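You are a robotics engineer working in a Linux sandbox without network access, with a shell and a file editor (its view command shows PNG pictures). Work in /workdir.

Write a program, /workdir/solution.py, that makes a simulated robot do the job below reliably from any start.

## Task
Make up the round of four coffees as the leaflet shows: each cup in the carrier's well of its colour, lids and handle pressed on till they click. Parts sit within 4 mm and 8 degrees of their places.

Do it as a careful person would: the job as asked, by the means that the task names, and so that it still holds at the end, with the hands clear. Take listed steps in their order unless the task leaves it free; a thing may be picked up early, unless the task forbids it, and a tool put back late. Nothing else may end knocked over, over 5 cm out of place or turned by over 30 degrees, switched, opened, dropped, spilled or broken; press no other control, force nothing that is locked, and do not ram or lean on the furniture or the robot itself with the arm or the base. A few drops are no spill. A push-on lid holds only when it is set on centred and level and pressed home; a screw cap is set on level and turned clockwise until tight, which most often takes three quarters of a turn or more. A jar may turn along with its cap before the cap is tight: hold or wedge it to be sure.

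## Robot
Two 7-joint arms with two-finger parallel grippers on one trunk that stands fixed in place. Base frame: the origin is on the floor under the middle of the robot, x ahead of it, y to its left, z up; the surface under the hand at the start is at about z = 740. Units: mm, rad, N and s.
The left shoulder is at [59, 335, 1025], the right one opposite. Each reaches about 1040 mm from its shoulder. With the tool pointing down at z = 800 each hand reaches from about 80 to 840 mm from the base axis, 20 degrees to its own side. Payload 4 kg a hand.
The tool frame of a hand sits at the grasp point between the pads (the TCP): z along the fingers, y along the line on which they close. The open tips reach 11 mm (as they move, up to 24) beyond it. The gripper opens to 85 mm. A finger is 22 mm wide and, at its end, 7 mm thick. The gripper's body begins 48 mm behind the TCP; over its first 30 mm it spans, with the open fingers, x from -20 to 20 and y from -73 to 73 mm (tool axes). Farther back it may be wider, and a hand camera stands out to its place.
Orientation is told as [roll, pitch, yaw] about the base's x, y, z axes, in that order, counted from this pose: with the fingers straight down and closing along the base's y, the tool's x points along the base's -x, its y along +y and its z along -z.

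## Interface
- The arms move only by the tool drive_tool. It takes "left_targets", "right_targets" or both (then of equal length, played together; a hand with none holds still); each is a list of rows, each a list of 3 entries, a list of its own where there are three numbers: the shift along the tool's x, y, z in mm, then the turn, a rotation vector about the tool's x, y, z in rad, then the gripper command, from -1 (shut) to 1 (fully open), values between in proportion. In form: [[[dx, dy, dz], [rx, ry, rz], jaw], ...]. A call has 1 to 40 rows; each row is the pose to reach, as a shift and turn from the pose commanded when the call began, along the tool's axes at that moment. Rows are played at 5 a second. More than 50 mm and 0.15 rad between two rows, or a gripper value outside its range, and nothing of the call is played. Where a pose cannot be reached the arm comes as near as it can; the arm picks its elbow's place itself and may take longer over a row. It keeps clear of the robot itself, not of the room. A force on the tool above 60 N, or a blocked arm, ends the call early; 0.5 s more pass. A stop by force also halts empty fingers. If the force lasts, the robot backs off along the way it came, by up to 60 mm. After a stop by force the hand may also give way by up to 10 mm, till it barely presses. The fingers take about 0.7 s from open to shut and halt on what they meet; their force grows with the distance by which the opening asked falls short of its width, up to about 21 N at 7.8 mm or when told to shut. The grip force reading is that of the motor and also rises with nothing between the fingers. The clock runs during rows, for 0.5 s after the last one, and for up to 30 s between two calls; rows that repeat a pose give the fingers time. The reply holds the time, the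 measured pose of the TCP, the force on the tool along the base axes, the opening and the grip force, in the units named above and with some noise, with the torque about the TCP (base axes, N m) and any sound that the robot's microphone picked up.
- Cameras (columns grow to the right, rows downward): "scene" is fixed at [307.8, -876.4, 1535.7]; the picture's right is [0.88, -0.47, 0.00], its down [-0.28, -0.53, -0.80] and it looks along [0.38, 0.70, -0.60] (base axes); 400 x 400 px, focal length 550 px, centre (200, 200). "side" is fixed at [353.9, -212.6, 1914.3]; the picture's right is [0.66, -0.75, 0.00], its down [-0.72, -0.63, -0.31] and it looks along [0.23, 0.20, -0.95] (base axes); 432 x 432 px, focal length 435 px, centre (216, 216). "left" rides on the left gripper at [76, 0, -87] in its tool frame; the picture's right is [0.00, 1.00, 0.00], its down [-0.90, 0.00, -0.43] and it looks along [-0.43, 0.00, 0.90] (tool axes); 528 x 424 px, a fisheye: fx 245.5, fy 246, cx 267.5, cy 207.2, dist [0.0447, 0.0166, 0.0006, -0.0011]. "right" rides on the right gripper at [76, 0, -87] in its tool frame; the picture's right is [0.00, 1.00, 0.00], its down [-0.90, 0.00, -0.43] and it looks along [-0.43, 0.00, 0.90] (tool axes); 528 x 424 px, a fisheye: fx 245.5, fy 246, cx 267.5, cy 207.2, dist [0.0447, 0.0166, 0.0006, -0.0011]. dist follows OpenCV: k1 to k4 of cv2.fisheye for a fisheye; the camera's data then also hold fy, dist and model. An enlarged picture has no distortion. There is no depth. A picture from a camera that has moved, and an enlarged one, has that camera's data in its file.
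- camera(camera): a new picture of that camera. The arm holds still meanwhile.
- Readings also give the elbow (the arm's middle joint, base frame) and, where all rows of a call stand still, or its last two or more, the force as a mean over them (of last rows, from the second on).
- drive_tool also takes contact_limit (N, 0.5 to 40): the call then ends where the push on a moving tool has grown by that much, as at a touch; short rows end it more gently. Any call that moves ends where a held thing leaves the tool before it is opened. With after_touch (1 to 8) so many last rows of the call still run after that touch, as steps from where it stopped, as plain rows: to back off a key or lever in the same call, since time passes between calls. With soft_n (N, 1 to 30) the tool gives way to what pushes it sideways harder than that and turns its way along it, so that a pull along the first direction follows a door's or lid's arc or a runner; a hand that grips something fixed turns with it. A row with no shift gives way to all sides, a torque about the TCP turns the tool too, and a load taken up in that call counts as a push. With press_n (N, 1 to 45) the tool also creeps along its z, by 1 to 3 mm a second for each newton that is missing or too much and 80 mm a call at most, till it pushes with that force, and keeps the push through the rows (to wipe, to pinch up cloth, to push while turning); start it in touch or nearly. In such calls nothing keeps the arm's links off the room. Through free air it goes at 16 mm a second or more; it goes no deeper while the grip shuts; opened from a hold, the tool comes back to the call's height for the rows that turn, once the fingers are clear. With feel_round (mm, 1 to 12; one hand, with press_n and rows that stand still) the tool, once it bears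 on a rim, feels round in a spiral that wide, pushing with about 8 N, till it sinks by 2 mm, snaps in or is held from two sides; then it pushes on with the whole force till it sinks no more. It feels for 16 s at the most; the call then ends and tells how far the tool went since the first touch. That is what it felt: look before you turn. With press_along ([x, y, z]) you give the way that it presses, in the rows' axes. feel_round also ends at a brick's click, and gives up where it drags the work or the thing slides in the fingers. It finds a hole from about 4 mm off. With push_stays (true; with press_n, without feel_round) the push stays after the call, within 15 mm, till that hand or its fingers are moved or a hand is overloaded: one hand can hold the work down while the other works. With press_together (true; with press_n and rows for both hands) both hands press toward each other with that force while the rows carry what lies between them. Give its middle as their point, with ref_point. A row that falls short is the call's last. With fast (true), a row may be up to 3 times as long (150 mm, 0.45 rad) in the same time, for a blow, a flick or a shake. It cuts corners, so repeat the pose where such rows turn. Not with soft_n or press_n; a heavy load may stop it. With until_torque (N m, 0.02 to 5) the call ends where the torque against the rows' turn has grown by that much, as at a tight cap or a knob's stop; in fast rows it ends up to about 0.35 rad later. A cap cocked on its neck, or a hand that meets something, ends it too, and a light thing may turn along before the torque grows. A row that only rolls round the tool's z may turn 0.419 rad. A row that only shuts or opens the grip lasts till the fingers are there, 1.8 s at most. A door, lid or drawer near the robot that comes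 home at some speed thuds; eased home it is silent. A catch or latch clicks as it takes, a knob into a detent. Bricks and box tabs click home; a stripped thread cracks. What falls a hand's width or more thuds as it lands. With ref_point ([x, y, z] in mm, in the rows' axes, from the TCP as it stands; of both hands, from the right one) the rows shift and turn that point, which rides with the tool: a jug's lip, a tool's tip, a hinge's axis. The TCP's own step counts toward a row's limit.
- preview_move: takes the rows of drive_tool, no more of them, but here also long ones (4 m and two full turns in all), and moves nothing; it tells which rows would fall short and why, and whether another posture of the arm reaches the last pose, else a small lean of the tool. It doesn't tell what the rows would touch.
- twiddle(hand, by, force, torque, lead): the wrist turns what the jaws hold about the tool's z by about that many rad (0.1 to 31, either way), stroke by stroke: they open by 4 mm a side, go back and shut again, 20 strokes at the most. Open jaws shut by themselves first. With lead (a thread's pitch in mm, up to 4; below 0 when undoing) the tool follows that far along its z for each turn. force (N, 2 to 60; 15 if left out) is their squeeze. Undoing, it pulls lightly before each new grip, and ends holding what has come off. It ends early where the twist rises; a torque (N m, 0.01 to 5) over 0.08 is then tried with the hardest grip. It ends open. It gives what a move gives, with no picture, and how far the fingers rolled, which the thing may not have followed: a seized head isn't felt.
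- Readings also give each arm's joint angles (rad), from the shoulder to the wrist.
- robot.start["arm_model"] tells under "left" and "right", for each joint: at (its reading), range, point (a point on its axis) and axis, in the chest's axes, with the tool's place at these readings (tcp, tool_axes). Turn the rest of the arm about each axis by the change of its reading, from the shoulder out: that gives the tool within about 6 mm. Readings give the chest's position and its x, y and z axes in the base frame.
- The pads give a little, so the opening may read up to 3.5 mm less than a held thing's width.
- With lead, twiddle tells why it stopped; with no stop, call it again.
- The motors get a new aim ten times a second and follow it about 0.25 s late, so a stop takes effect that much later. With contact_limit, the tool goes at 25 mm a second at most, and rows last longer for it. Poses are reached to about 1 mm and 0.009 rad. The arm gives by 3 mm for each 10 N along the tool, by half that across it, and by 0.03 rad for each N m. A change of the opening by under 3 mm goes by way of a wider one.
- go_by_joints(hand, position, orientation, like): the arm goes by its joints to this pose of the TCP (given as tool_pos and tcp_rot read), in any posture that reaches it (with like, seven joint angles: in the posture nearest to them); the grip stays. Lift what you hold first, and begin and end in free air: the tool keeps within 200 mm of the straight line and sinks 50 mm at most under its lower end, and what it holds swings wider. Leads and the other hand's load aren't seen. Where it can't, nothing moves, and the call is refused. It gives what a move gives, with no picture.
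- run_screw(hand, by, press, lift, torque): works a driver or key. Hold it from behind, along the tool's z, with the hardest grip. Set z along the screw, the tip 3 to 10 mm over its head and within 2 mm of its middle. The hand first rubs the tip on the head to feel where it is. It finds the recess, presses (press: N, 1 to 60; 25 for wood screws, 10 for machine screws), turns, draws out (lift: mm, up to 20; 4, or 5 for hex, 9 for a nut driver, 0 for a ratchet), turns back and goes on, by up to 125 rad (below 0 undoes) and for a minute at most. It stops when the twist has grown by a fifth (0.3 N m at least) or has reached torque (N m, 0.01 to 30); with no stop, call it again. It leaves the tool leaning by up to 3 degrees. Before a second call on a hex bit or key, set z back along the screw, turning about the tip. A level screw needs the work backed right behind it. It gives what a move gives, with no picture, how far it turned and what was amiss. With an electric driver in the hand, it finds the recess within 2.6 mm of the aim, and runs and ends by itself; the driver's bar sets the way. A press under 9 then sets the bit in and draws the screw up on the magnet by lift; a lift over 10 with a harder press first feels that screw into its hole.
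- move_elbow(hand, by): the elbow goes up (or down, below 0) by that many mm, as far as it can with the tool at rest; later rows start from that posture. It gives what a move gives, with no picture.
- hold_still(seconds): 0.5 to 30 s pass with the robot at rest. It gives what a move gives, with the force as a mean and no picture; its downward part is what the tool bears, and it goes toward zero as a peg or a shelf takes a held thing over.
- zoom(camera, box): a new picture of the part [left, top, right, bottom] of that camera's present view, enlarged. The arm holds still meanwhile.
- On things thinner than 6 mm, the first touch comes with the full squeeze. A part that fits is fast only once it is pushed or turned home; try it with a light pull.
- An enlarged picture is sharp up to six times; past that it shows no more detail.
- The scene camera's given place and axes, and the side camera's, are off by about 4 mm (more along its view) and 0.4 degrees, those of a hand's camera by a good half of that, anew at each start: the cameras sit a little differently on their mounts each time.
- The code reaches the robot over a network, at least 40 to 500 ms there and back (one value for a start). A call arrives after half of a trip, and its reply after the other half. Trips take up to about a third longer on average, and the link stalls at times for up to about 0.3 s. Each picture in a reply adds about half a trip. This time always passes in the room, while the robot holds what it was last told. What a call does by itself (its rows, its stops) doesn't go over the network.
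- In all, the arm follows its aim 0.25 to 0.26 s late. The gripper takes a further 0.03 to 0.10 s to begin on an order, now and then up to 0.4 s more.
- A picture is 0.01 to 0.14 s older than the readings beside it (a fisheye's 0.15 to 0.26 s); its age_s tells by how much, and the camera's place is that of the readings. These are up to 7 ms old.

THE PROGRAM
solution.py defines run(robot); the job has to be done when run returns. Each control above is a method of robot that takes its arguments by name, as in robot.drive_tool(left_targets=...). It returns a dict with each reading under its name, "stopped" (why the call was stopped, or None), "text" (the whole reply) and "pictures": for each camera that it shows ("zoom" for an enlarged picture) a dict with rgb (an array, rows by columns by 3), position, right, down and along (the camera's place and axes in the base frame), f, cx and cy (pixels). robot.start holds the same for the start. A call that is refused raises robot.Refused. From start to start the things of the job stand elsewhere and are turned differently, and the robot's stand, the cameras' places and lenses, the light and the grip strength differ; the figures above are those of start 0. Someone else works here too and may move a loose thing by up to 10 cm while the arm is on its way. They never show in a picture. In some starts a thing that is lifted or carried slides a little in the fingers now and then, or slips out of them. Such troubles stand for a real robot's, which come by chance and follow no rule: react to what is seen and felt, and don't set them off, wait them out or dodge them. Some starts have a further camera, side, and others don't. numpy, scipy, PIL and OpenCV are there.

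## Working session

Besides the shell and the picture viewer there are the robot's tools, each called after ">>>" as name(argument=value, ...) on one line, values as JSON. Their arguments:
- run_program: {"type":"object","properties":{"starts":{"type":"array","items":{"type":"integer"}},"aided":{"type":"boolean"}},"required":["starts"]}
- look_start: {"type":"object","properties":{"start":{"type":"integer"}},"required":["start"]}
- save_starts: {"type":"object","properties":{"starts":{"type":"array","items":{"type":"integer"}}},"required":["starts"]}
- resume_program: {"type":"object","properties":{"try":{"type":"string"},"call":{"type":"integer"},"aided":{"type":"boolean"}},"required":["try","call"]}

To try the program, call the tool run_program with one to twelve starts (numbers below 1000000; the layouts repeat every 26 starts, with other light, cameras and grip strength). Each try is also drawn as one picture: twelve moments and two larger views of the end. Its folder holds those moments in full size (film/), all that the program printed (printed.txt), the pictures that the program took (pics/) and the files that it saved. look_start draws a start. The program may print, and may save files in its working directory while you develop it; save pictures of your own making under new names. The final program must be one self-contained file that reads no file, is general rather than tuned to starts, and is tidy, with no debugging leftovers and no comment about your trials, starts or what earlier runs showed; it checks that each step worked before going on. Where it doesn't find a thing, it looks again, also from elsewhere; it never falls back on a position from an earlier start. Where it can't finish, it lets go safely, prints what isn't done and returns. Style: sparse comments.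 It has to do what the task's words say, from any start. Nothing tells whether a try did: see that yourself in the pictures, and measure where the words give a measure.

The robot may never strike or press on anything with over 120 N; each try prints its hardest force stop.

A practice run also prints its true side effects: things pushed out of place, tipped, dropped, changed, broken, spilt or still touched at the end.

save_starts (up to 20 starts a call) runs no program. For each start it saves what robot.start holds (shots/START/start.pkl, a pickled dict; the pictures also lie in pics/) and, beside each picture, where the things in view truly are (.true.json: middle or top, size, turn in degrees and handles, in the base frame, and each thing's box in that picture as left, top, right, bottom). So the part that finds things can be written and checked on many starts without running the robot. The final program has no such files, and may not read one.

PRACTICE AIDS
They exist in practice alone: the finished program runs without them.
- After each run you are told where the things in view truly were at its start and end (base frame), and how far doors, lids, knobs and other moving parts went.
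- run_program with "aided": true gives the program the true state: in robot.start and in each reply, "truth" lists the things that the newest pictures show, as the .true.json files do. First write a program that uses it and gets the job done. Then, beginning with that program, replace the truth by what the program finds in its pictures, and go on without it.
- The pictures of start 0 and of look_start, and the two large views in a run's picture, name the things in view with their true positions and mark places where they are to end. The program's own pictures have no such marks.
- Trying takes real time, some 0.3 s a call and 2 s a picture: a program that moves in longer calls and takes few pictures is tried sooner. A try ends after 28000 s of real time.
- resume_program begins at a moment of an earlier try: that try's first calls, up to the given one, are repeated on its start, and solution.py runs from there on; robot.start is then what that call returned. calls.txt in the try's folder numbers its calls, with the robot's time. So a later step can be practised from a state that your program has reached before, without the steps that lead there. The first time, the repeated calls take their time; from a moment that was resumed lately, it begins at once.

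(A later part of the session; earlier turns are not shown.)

```bash
cd /workdir && ls runs | tail -20 && wc -l dev/*.py && cat dev/30_plan.py
```

```text
050_start64
050_start65
050_start66
050_start67
050_start68
050_start70
050_start71
050_start82
051_start20
051_start21
051_start22
051_start23
051_start24
051_start25
052_start20
052_start21
052_start24
052_start25
052_start48
052_start49
  274 dev/10_core.py
   98 dev/20_view.py
  261 dev/22_things.py
  108 dev/24_fit.py
  206 dev/26_search.py
  222 dev/30_plan.py
  421 dev/40_job.py
   80 dev/90_debug.py
   55 dev/base.py
   21 dev/cam.py
   31 dev/collect1.py
   27 dev/collect2.py
   69 dev/data.py
    6 dev/ed.py
 1879 total


CARRY_HEIGHT, STAND_OFF = 95.0, 90.0
SIGHT_LINE, SIGHT_LINE_PAST_LOAD = np.array([-0.24, 0.0, 0.97]), np.array([0.1, 0.0, 1.0])

Seat = namedtuple('Seat', 'poses costs')


def hand_cloud(opening):
    """Points all over the hand, its camera and the wrist, in tool axes."""
    blocks = hand_blocks(opening) + [box_corners((58, 98), (-17, 17), (-118, -74)),
                                     box_corners((30, 85), (-47, 47), (-175, -120)),
                                     box_corners((-62, -35), (-20, 20), (-130, -90))]
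    first, second = np.triu_indices(8)
    wrist = lathe(*[(48, z) for z in range(-340, -90, 48)], count=10)
    return np.concatenate([wrist, *((block[first] + block[second]) / 2 for block in blocks)])


def camera_side(R):
    """The level direction from the fingers to the camera."""
    return -spin(yaw_of(R))[..., 0]


def outward(arm, point):
    return unit((point - arm.shoulder) * [1, 1, 0])


class Planner:
    def __init__(self, scene):
        self.scene = scene
        self.grudges = []

    def cloud(self, arm):
        cloud = hand_cloud(arm.load.WIDTH if arm.load else max(arm.jaw, arm.opening))
        return np.concatenate([cloud, place(arm.hold, arm.load.points)]) if arm.load else cloud

    def clearance(self, poses, cloud, *ignored):
        points = place(poses, cloud)
        gaps = [other.distance(points).min(-1) for other in self.scene.others(*ignored)]
        return np.min([np.full(points.shape[:-2], 40.0), *gaps], axis=0)

    def hover(self, poses, cloud):
        """The same poses, raised till they pass over all that stands on the table."""
        height = CARRY_HEIGHT + 60 * (self.scene.handle in self.scene.riders)
        lack = self.scene.table + height - place(poses, cloud)[..., 2].min(-1)
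        return shifted(poses, np.multiply.outer(np.maximum(lack, 0), UP))

    def station_costs(self, arm, poses, thing, hold, opening, *ignored):
        """For tool poses that take or leave a thing, with the way straight up from there."""
        above = self.hover(poses, place(hold, thing.points))
        costs = (arm.strain(poses) + arm.strain(above)) / 2
        able = np.isfinite(costs)
        cloud = np.concatenate([hand_cloud(opening), hand_cloud(thing.WIDTH)[60::7]])
        ways = [Pose((poses.p + t * (above.p - poses.p))[able], poses.R[able]) for t in (0, 0.3, 0.65)]
        gap = np.min([self.clearance(way, cloud, thing, *ignored) for way in ways], axis=0)
        costs[able] += np.where(gap < 1.5, np.inf, (np.maximum(14 - gap, 0) / 7) ** 2)
        return costs

    def has_room(self, arm, tool, *station):
        return np.isfinite(self.station_costs(arm, pick(tool, None), *station)[0])

    def seat_costs(self, arm, thing, seat, hold):
        tools = compose(seat.poses, inverse(hold))
        aside = shifted(self.hover(tools, place(hold, thing.points)), -thing.SIDESTEP * camera_side(tools.R))
        costs = self.station_costs(arm, tools, thing, hold, thing.RELEASE, self.scene.carrier)
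        return tools, costs + arm.strain(aside) / 3 + seat.costs + self.misgivings(thing, tools)

    def misgivings(self, thing, tools):
        """A cost for tool poses like those that failed with this thing."""
        costs = np.zeros(len(tools.p))
        for other, failed in self.grudges:
            alike = abs(wrap(yaw_of(tools.R) - yaw_of(failed.R), np.pi)) < 0.45
            costs += 3 * (other is thing) * alike * (np.linalg.norm(tools.p - failed.p, axis=1) < 30)
        return costs

    def clutter(self, thing, tools):
        """A cost for fingertips that would not come down on bare table."""
        tips = grid((-13, 0, 13), thing.OPENING / 2 + np.array([3, 11]), 0)
        spots = Probe(np.concatenate([tips, -tips]), UP, 'bare')
        level = Pose(np.tile([*thing.pose.p[:2], self.scene.table], (len(tools.p), 1)), spin(yaw_of(tools.R)))
        return 8 * (1 - rate([spots], level, self.scene.views))

    def spare_spots(self, thing):
        """Places for a round thing where the last views showed bare table."""
        spots = grid(np.arange(420, 760, 30), np.arange(-360, 361, 30), self.scene.table)
        disc = Probe(lathe((15, 0), (30, 0), (45, 0), count=12), UP, 'bare')
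        scores = rate([disc], Pose(spots, np.tile(np.eye(3), (len(spots), 1, 1))), self.scene.views)
        best = np.argsort(-scores)[:8]
        return spots[best[scores[best] > 0.85]] + thing.levels[0] * UP

    def choose_grip(self, arms, thing, seat, active):
        """The arm and the tool pose, in the thing's frame, that suit both taking and placing it."""
        best, choice = np.inf, None
        for arm in arms:
            for grip, extra in thing.grips:
                if upturned(thing.pose):
                    grip = compose(Pose(np.zeros(3), thing.overturns[0]), grip)
                grips = compose(Pose(np.zeros(3), thing.symmetries), grip)
                tools = compose(thing.pose, grips)
                taking = self.station_costs(arm, tools, thing, inverse(grip), thing.OPENING)
                taking += extra + 0.4 * (arm is not active) + self.misgivings(thing, tools)
                if isinstance(thing, Lid):
                    taking += self.clutter(thing, tools)
                if taking.min() < best:
                    seats, placing = self.seat_costs(arm, thing, seat, inverse(grip))
                    rolls = np.subtract.outer(arm.posture(tools)[3], arm.posture(seats)[3])
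                    costs = (np.add.outer(taking, placing) + 0.15 * abs(rolls)).min(1)
                    if costs.min() < best:
                        best, choice = costs.min(), (arm, pick(grips, costs.argmin()))
        if choice is None:
            raise Setback(f'no grip brings the {thing.name} to its place')
        return choice

    def choose_seat(self, arm, seat):
        """The index of the seat's pose that suits the thing as it is held."""
        tools, costs = self.seat_costs(arm, arm.load, seat, arm.hold)
        costs += 0.3 * abs(arm.posture(tools)[3] - arm.posture(arm.ordered)[3])
        if not np.isfinite(costs.min()):
            raise Setback(f'the {arm.load.name} cannot be placed with this grip')
        return costs.argmin()

    def choose_meeting(self, giver, taker, seat):
        """The pose in which a lid is held out with its top to the taker, and the taker's grip, across the giver's."""
        lid, held = giver.load, inverse(giver.hold)
        placing = [extra + self.seat_costs(taker, lid, seat, inverse(grip))[1].min() for grip, extra in lid.grips]
        grip, _ = lid.grips[np.argmin(placing)]
        facings = [spin(taker.side * yaw) @ turn([0, lean, 0]) @ spin(YAWS[::2])
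                   for yaw in (1.1, 1.57, 2.0) for lean in (1.0, 1.57, 2.1)]
        spots, R = grid((450, 550, 650), (-100, 0, 100), (1000, 1100)), np.concatenate(facings)
        meetings = Pose(np.repeat(spots, len(R), 0), np.tile(R, (len(spots), 1, 1)))
        choices = []
        for yaw in yaw_of(held.R) + np.array([-np.pi, np.pi]) / 2:
            across = compose(Pose(np.zeros(3), spin(yaw)), grip)
            costs = 0
            for arm, tools in ((giver, compose(meetings, held)), (taker, compose(meetings, across))):
                costs += arm.strain(tools) + arm.strain(backed(tools, STAND_OFF)) + tools.R[:, 2, 1] ** 4
                costs += (arm.posture(tools)[3] / 2) ** 2
            choices.append((costs.min(), pick(meetings, costs.argmin()), across))
        cost, meeting, grip = min(choices, key=lambda choice: choice[0])
        if not np.isfinite(cost):
            raise Setback('the hands cannot meet')
        return meeting, grip

    def choose_bar_grip(self, arms, active):
        """The arm and the grip, in the handle's frame, for turning the standing handle by its bar."""
        handle = self.scene.handle
        choices = []
        for arm in arms:
            for grip, extra in handle.bar_grips:
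                tool = compose(handle.pose, grip)
                poses = compose(handle_turn(self.scene), grip)
                cost = arm.strain(poses).mean() + arm.strain(shifted(poses, 50 * UP)).mean() + extra
                choices.append((cost + (arm is not active) + self.misgivings(handle, pick(tool, None))[0], arm, grip))
        cost, arm, grip = min(choices, key=lambda choice: choice[0])
        if not np.isfinite(cost):
            raise Setback('the bar of the handle is out of reach')
        return arm, grip

    def vantage(self, arm, target, distance, yaw=0.0, tilt=-0.25):
        """A pose from which the hand's camera sees target; yaw 0 has the camera on the far side."""
        out = outward(arm, target)
        yaws, tilts, backs = grid(np.arange(-1.5, 1.6, 0.25), np.arange(-0.3, 0.31, 0.15), range(0, 200, 30)).T
        headings, cloud = np.arctan2(out[1], out[0]) + np.pi + yaw + yaws, self.cloud(arm)
        R = aim(headings, tilt + tilts)
        if isinstance(arm.load, Cup):
            R = spin(headings - yaw_of(arm.ordered.R)) @ arm.ordered.R
        sight = CAMERA_MOUNT + distance * (SIGHT_LINE_PAST_LOAD if arm.load else SIGHT_LINE)
        poses = self.hover(Pose(target - R @ sight - np.outer(backs, out), R), cloud)
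        costs = arm.strain(poses) + yaws ** 2 + (3 * tilts) ** 2 + (backs / 70) ** 2
        for best in np.argsort(costs)[:60]:
            if np.isfinite(costs[best]) and self.clearance(pick(poses, best), cloud, arm.load) > 25:
                return pick(poses, best)
        raise Setback(f'the {arm.name} hand finds no place to look from')

    def routes(self, arm, goal):
        """Free paths to goal, the easiest first. The wrist turns the way that keeps joint 7 off its stop."""
        start, cloud = arm.ordered, self.cloud(arm)
        joint = arm.reading('joint angles')[6]
        ends = Pose(np.array([start.p, goal.p]), np.array([start.R, goal.R]))
        margin = min(18, self.clearance(ends, cloud, arm.load).min() - 2)
        found = []
        for turns in (0, -1, 1):
            direct = sweep(start, goal, wrap(yaw_of(goal.R) - yaw_of(start.R)) + 2 * np.pi * turns, least=16)
            arch = np.sin(np.linspace(0, np.pi, len(direct.p))).clip(0)[:, None] ** 0.7
            for back, up in ((0, 0), (0, 50), (70, 0), (-70, 0), (70, 80), (150, 30), (150, 150), (-130, 60)):
                path = shifted(direct, arch * (up * UP - back * outward(arm, direct.p)))
                rolls = np.unwrap(arm.posture(path)[3])
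                if abs(rolls[-1] + 2 * np.pi * round((joint - rolls[0]) / (2 * np.pi))) < np.pi:
                    found.append((np.minimum(arm.strain(path), 25).mean() + np.hypot(back, up) / 60, path))
        for _, path in sorted(found, key=lambda entry: entry[0]):
            path = self.hover(path, cloud)
            if self.clearance(pick(path, slice(None, None, 2)), cloud, arm.load).min() > margin:
                yield path


def table_seat(thing, pose, spare_spots=()):
    """Where the thing lay, or failing that one of the spare spots."""
    spots, turns = np.array([pose.p, *spare_spots]), pose.R @ thing.symmetries
    which = np.repeat(np.arange(len(spots)), len(turns))
    return Seat(Pose(spots[which], np.tile(turns, (len(spots), 1, 1))), 4 * (which > 0))


def cup_seat(scene, cup):
    return Seat(Pose(np.tile(scene.well(cup), (len(YAWS), 1)), spin(YAWS)), 0)


def lid_seat(cups):
    rims = np.repeat([cup.pose.p for cup in cups], len(YAWS), axis=0)
    return Seat(Pose(rims + Lid.OVER_RIM * UP, spin(np.tile(YAWS, len(cups)))), 0)


def handle_seat(scene):
    """The pin goes in at any turn; the bar is set straight afterwards."""
    socket = np.tile(Carrier.SOCKET_FLOOR * UP, (len(YAWS), 1))
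    return Seat(compose(scene.carrier.pose, Pose(socket, spin(YAWS))), 0.3 * abs(np.sin(YAWS)))


def handle_turn(scene):
    """The poses of the standing handle while its bar is set straight."""
    handle = scene.handle.pose
    twists = np.linspace(0, wrap(yaw_of(scene.carrier.pose.R) - yaw_of(handle.R), np.pi), 20)
    return Pose(np.tile(handle.p, (len(twists), 1)), spin(twists) @ handle.R)
```

```bash
cd /workdir && cat dev/40_job.py
```

```text
LOOKOUTS = np.array([(620, -280), (710, -10), (570, 220), (790, 280), (430, 10), (860, -330), (430, -350), (430, 360)])
NUDGES = np.array([(0, 0), (1.8, 0), (-1.8, 0), (0, 1.6), (0, -1.6), (3.5, 0), (-3.5, 0),
                   (2, 2), (-2, 2), (-2, -2), (2, -2)])
ELBOW_UP = [-0.41, 0.4, 0.0, 1.5, 0.0, 1.25, 0.3]
TRIES = 9


class Handler:
    """Looks, travels, takes and brings."""

    def __init__(self, robot):
        self.link = Link(robot)
        self.arms = [Arm(self.link, name) for name in SIDE]
        self.scene = Scene()
        self.planner = Planner(self.scene)
        self.active = self.arms[0]

    def lift_clear(self, arm):
        above = self.planner.hover(arm.ordered, self.planner.cloud(arm))
        if above.p[2] > arm.ordered.p[2] + 1:
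            arm.follow(sweep(arm.ordered, above), 8 if arm.load else 20, 3)

    def route(self, arm, goal):
        return next((path for path in islice(self.planner.routes(arm, goal), 5) if arm.can_follow(path)), None)

    def travel(self, arm, goal):
        self.lift_clear(arm)
        path = self.route(arm, goal)
        if path is None:
            self.unwind(arm)
            path = self.route(arm, goal)
        if path is None:
            self.planner.grudges.append((arm.load, goal))
            raise Setback(f'the {arm.name} hand finds no free way')
        arm.follow(path, *((30, 3) if arm.load else (45, 2)))

    def unwind(self, arm):
        """Brings the arm back to its usual posture; a full cup has to stay where it is meanwhile."""
        if isinstance(arm.load, Cup):
            self.link.call('move_elbow', hand=arm.name, by=200)
        else:
            arm.move(shifted(arm.ordered, 110 * UP - 50 * outward(arm, arm.ordered.p)))
            arm.go_by_joints(arm.resting_place, ELBOW_UP)

    def engage(self, arm):
        if arm is not self.active:
            self.travel(self.active, self.active.resting_place)
            self.active = arm

    def look(self, arm):
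        self.link.call('hold_still', seconds=0.7)
        view = View(self.link.call('camera', camera=arm.name)['pictures'][arm.name], arm)
        self.scene.views = [*self.scene.views[-1:], view]
        if arm.lost_load:
            raise Setback(f'the {arm.load.name} slipped out')
        if arm.load:
            self.scene.measure_load(arm, view)
        return view

    def look_at(self, arm, spot, distance, **how):
        self.engage(arm)
        self.travel(arm, self.planner.vantage(arm, np.array([*spot[:2], self.scene.table]), distance, **how))
        return self.look(arm)

    def sight(self, arm, thing, allowed):
        """Measures a thing anew; it must not have gone farther than allowed."""
        before, view = thing.pose, self.look(arm)
        if not self.scene.track(thing, view):
            raise Setback(f'the {thing.name} is not where it was')
        if np.linalg.norm((thing.pose.p - before.p)[:2]) > allowed:
            raise Setback(f'the {thing.name} has moved')
        if upturned(thing.pose) != upturned(before):
            raise Setback(f'the {thing.name} lies the other way up')
        return view

    def check_carrier(self, arm):
        if not self.scene.carrier_stayed(self.look(arm)):
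            self.scene.carrier.sure = False
            raise Setback('the carrier has moved')

    def watch_neighbours(self, view, *known):
        for thing in self.scene.others(self.scene.leaflet, *self.scene.riders, *known):
            if self.scene.exposure(thing, view) > 0.6:
                self.scene.track(thing, view)

    def search(self, things, spots, together=1):
        """Looks from one place after another till the things are found, in so many views taken together."""
        views = []
        for spot in spots:
            missing, absent = [thing for thing in things if not thing.sure], set()
            if not missing:
                break
            arm = next((arm for arm in self.arms if arm.load), self.arms[int(spot[1] < 0)])
            try:
                views.append(self.look_at(arm, spot, 390))
            except Setback:
                if arm.lost_load:
                    raise
                continue
            for thing in missing if len(views) >= together else ():
                if thing.name not in absent and not self.scene.find(thing, views[-together:]):
                    absent.add(thing.name)

    def require(self, thing):
        spots = LOOKOUTS
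        if thing.pose:
            last = thing.pose.p[:2]
            spots = [last, *sorted(LOOKOUTS, key=lambda spot: np.linalg.norm(spot - last))]
        self.search([thing], spots)
        if not thing.sure:
            raise Setback(f'the {thing.name} was not found')

    def tune_camera(self, arm):
        scene = self.scene
        self.require(scene.carrier)
        views = []
        for distance, yaw, tilt in ((300, -1.5, -0.1), (230, 0, -0.5), (220, 1.5, 0)):
            views.append(self.look_at(arm, scene.carrier.pose.p, distance, yaw=yaw, tilt=tilt))
            if not scene.track(scene.carrier, views[-1]):
                raise Setback('the carrier is not where it was')
        result = calibrate(arm, scene.carrier, views, scene.others(scene.carrier), 4)
        if abs(result.pose.p[2] - NOMINAL_TABLE) < 2.5:
            result = calibrate(arm, scene.carrier, views, scene.others(scene.carrier), 0.1)
        if result.support < 0.5:
            arm.mount_error = np.zeros(6)
            raise Setback('the views of the carrier do not agree')
        share = 1 / (1 + sum(other.calibrated for other in self.arms))
        scene.table += share * (result.pose.p[2] - scene.table)
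        scene.put(scene.carrier, Pose(np.array([*result.pose.p[:2], scene.table]), result.pose.R))
        arm.calibrated = True

    def approach(self, arm, tool, opening):
        """Takes the open hand over a tool pose."""
        self.engage(arm)
        self.lift_clear(arm)
        arm.jaw = opening
        self.travel(arm, self.planner.hover(tool, self.planner.cloud(arm)))

    def lower(self, arm, thing, tool, gap):
        """Feels its way straight down to gap over the tool pose."""
        arm.move(self.planner.hover(tool, self.planner.cloud(arm)), 20)
        if arm.feel(tool.p + gap * UP - arm.ordered.p, 3):
            self.planner.grudges.append((thing, tool))
            raise Setback(f'the {arm.name} hand met something on its way down')

    def grip(self, arm, thing, tool):
        arm.settle(tool)
        arm.set_jaw(0)
        if abs(arm.opening - thing.WIDTH) > 4:
            thing.sure = False
            self.planner.grudges.append((thing, tool))
            raise Setback(f'the fingers missed the {thing.name}')

    def take(self, thing, seat):
        """Picks a thing up with a grip that suits its seat, unless it is held already. Returns the arm."""
        if self.active.load is thing:
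            return self.active
        self.require(thing)
        arm, grip = self.planner.choose_grip(self.arms, thing, seat, self.active)
        self.approach(arm, compose(thing.pose, grip), thing.OPENING)
        self.watch_neighbours(self.sight(arm, thing, 25), thing)
        tool = compose(thing.pose, grip)
        if not self.planner.has_room(arm, tool, thing, inverse(grip), thing.OPENING):
            raise Setback(f'there is no room to grip the {thing.name} this way')
        self.lower(arm, thing, tool, 3)
        self.sight(arm, thing, 6)
        self.grip(arm, thing, compose(thing.pose, grip))
        hold = compose(inverse(arm.pose), thing.pose)
        arm.load, arm.hold, arm.taken_from, arm.setbacks = thing, Pose(hold.p * [1, 0, 1], hold.R), thing.pose, 0
        self.lift_clear(arm)
        self.look(arm)
        return arm

    def hand_over(self, giver, seat):
        """Passes a lid that is held upside down to the other hand, which then has it the right way up."""
        lid, taker = giver.load, next(arm for arm in self.arms if arm is not giver)
        meeting, grip = self.planner.choose_meeting(giver, taker, seat)
        taker.jaw, empty = lid.OPENING, taker
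        self.travel(giver, compose(meeting, inverse(giver.hold)))
        lid.pose = compose(giver.pose, giver.hold)
        tool = compose(lid.pose, grip)
        try:
            self.travel(taker, backed(tool, STAND_OFF))
            if taker.feel(tool.p - taker.ordered.p, 3):
                raise Setback('the hands did not meet as they should')
            self.grip(taker, lid, tool)
            taker.load, taker.hold, taker.setbacks = lid, compose(inverse(taker.pose), lid.pose), 0
            taker.taken_from = Pose(giver.taken_from.p, np.eye(3))
            giver.load, empty, self.active = None, giver, taker
        finally:
            empty.set_jaw(lid.OPENING)
            empty.move(backed(empty.ordered, STAND_OFF), 15)
            self.travel(empty, empty.resting_place)

    def bring(self, arm, seat_of, index):
        """Carries the load to its seat and lets it in. seat_of gives the seat as it is known at the time."""
        thing, scene = arm.load, self.scene

        def tool():
            return compose(pick(seat_of().poses, index), inverse(arm.hold))

        def above():
            return self.planner.hover(tool(), self.planner.cloud(arm))

        if thing.SIDESTEP:
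            self.travel(arm, shifted(above(), -thing.SIDESTEP * camera_side(tool().R)))
        else:
            self.travel(arm, self.planner.vantage(arm, scene.carrier.pose.p, 260))
        view = self.sight(arm, scene.carrier, 25)
        self.watch_neighbours(view, thing, scene.carrier)
        scene.measure_seated(view)
        if not self.planner.has_room(arm, tool(), thing, arm.hold, thing.RELEASE, scene.carrier):
            raise Setback(f'there is no room to place the {thing.name} this way')
        self.travel(arm, above())
        self.lower(arm, thing, tool(), thing.ENTRY + 9)
        self.check_carrier(arm)
        self.insert(arm, tool())

    def insert(self, arm, tool):
        """Lowers the load into its seat; where it lands on the seat's rim, tries a little to the side."""
        thing = arm.load
        for nudge in NUDGES[:thing.NUDGES]:
            arm.settle(shifted(tool, spin(yaw_of(tool.R)) @ [*nudge, thing.ENTRY + 5]), arm.hold.p)
            touched = arm.feel((thing.DEPTH - thing.ENTRY - 5) * UP, thing.TOUCH, 2.5)
            if arm.lost_load:
                raise Setback(f'the {thing.name} slipped out')
            if arm.pose.p[2] - tool.p[2] < thing.SEATED:
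                if not touched and thing.DEPTH < 0:
                    raise Setback(f'there was nothing under the {thing.name}')
                return
            arm.rise(4, 10)
        raise Setback(f'the {thing.name} did not go into its place')

    def press(self, arm, forces, clicks):
        """Pushes down, harder each time, till there has been a click more than so many."""
        for force in forces:
            if self.link.clicks > clicks or not arm.feel(-(0.5 * force + 8) * UP, force, 2.5):
                break
            arm.move(arm.pose, 10)
        return self.link.clicks > clicks

    def release(self, arm):
        thing = arm.load
        thing.pose = compose(arm.pose, arm.hold)
        arm.set_jaw(thing.RELEASE)
        arm.load = None
        if thing is self.scene.handle:
            arm.move(backed(arm.ordered, 50), 20)
        else:
            thing.pose = Pose(thing.pose.p, np.eye(3))

    def put_back(self, arm):
        thing = arm.load
        seat = table_seat(thing, arm.taken_from, () if thing is self.scene.handle else self.planner.spare_spots(thing))
        spot = pick(seat.poses, self.planner.choose_seat(arm, seat))
        tool = compose(spot, inverse(arm.hold))
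        self.travel(arm, self.planner.hover(tool, self.planner.cloud(arm)))
        arm.feel(tool.p - 12 * UP - arm.ordered.p, 2.5)
        if arm.lost_load or arm.pose.p[2] - tool.p[2] > 12:
            raise Setback(f'the {thing.name} could not be put back')
        self.release(arm)
        thing.pose, thing.sure = Pose(spot.p, arm.taken_from.R), False
        self.lift_clear(arm)

    def recover(self):
        """After a setback: notes what was lost, takes the hand up, and puts down what it could not place."""
        self.link.call('hold_still', seconds=0.5)
        arm = self.active
        if arm.lost_load:
            thing, arm.load = arm.load, None
            thing.pose = Pose(np.array([*arm.pose.p[:2], self.scene.table + thing.levels[0]]), thing.stances[0])
            thing.sure = False
        if not arm.load and arm.jaw == 0:
            arm.set_jaw(min(arm.opening + 20, FULL_OPENING))
        self.lift_clear(arm)
        arm.setbacks += 1
        if arm.load and arm.setbacks % 3 == 0:
            self.put_back(arm)


class Job(Handler):
    def __init__(self, robot):
        super().__init__(robot)
        self.covered = []
        self.clicks_before = 0
        self.locked = False

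    def survey(self):
        pictures = self.link.robot.start['pictures']
        self.scene.find_leaflet([View(picture) for name, picture in pictures.items() if name not in SIDE])
        self.search(self.scene.things, LOOKOUTS, 3)

    def serve(self, cup):
        scene = self.scene
        self.require(scene.carrier)
        if not self.in_well(cup):
            arm = self.take(cup, cup_seat(scene, cup))
            self.bring(arm, lambda: cup_seat(scene, cup), self.planner.choose_seat(arm, cup_seat(scene, cup)))
            self.check_carrier(arm)
            self.release(arm)
            self.lift_clear(arm)
            scene.track(cup, self.sight(arm, scene.carrier, 150))
        if not self.in_well(cup):
            raise Setback(f'the {cup.name} does not stand in the middle of its well')
        scene.riders.append(cup)

    def in_well(self, cup):
        if self.active.load is cup:
            return False
        self.require(cup)
        return np.linalg.norm((cup.pose.p - self.scene.well(cup)) * [1, 1, 0.5]) < 3.3

    def next_lid(self):
        """The lid in the hand, or else the farthest of those that gave the least trouble."""
        troubles = [thing for thing, _ in self.planner.grudges]
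        return self.active.load or min(
            (lid for lid in self.scene.lids if lid not in self.scene.riders),
            key=lambda lid: (not lid.sure, troubles.count(lid), -np.linalg.norm(lid.pose.p) if lid.sure else 0))

    def cover(self):
        scene, lid = self.scene, self.next_lid()
        open_cups = [cup for cup in scene.cups if cup not in self.covered]
        self.require(scene.carrier)
        self.require(lid)
        lying = self.active.taken_from if self.active.load else lid.pose
        if upturned(lying):
            self.hand_over(self.take(lid, table_seat(lid, lying)), lid_seat(open_cups))
        arm = self.take(lid, lid_seat(open_cups))
        which, index = divmod(self.planner.choose_seat(arm, lid_seat(open_cups)), len(YAWS))
        cup, clicks = open_cups[which], self.link.clicks
        self.bring(arm, lambda: lid_seat([cup]), index)
        if not self.press(arm, (18, 26, 34), clicks):
            self.put_back(arm)
            raise Setback(f'the lid of the {cup.name} did not click')
        scene.riders.append(lid)
        self.covered.append(cup)
        self.release(arm)
        lid.pose = pick(lid_seat([cup]).poses, 0)

    def stand_handle(self):
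        scene, handle = self.scene, self.scene.handle
        if handle in scene.riders:
            return
        self.require(scene.carrier)
        arm = self.take(handle, handle_seat(scene))
        index = self.planner.choose_seat(arm, handle_seat(scene))
        self.clicks_before = self.link.clicks
        self.bring(arm, lambda: handle_seat(scene), index)
        self.check_carrier(arm)
        scene.riders.append(handle)
        self.release(arm)
        handle.pose = Pose(handle_seat(scene).poses.p[0], spin(yaw_of(handle.pose.R)))

    def lock_handle(self):
        """Grips the bar from above, sets it straight and presses it home."""
        scene, handle = self.scene, self.scene.handle
        if self.link.clicks == self.clicks_before:
            self.require(scene.carrier)
            arm, grip = self.planner.choose_bar_grip(self.arms, self.active)
            self.approach(arm, compose(handle.pose, grip), handle.BAR_OPENING)
            self.sight(arm, scene.carrier, 25)
            self.lower(arm, handle, compose(handle.pose, grip), 2)
            self.check_carrier(arm)
            self.grip(arm, handle, compose(handle.pose, grip))
            turning = handle_turn(scene)
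            arm.follow(compose(turning, compose(inverse(handle.pose), arm.ordered)), 10, 3)
            handle.pose = pick(turning, -1)
            if not self.press(arm, (10, 18, 28), self.clicks_before):
                raise Setback('the handle did not click')
            arm.set_jaw(handle.BAR_OPENING)
        self.locked = True

    def attempt(self, step, *arguments):
        for tried in range(TRIES):
            try:
                if tried:
                    self.recover()
                return step(*arguments)
            except Setback as setback:
                if tried == TRIES - 1:
                    raise
                print(f'Trying again: {setback}.')

    def work(self):
        self.survey()
        for arm in sorted(self.arms, key=lambda arm: arm is not self.active):
            self.attempt(self.tune_camera, arm)
        for cup in self.scene.cups:
            self.attempt(self.serve, cup)
        while len(self.covered) < len(self.scene.cups):
            self.attempt(self.cover)
        self.attempt(self.stand_handle)
        self.attempt(self.lock_handle)

    def withdraw(self):
        arm = self.active
        if arm.load:
            self.put_back(arm)
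        self.travel(arm, arm.resting_place)

    def left_undone(self):
        cups = self.scene.cups
        return ([f'the {cup.name} is not in its well' for cup in cups if cup not in self.scene.riders]
                + [f'the {cup.name} has no lid pressed on' for cup in cups if cup not in self.covered]
                + ['the handle is not pressed home'] * (not self.locked))


def run(robot):
    job = Job(robot)
    try:
        job.work()
    except Setback as setback:
        print(f'Giving up: {setback}.')
        with suppress(Setback):
            job.recover()
    with suppress(Setback):
        job.attempt(job.withdraw)
    undone = job.left_undone()
    print(f'Not done: {"; ".join(undone)}.' if undone else 'The round is made up.')
```

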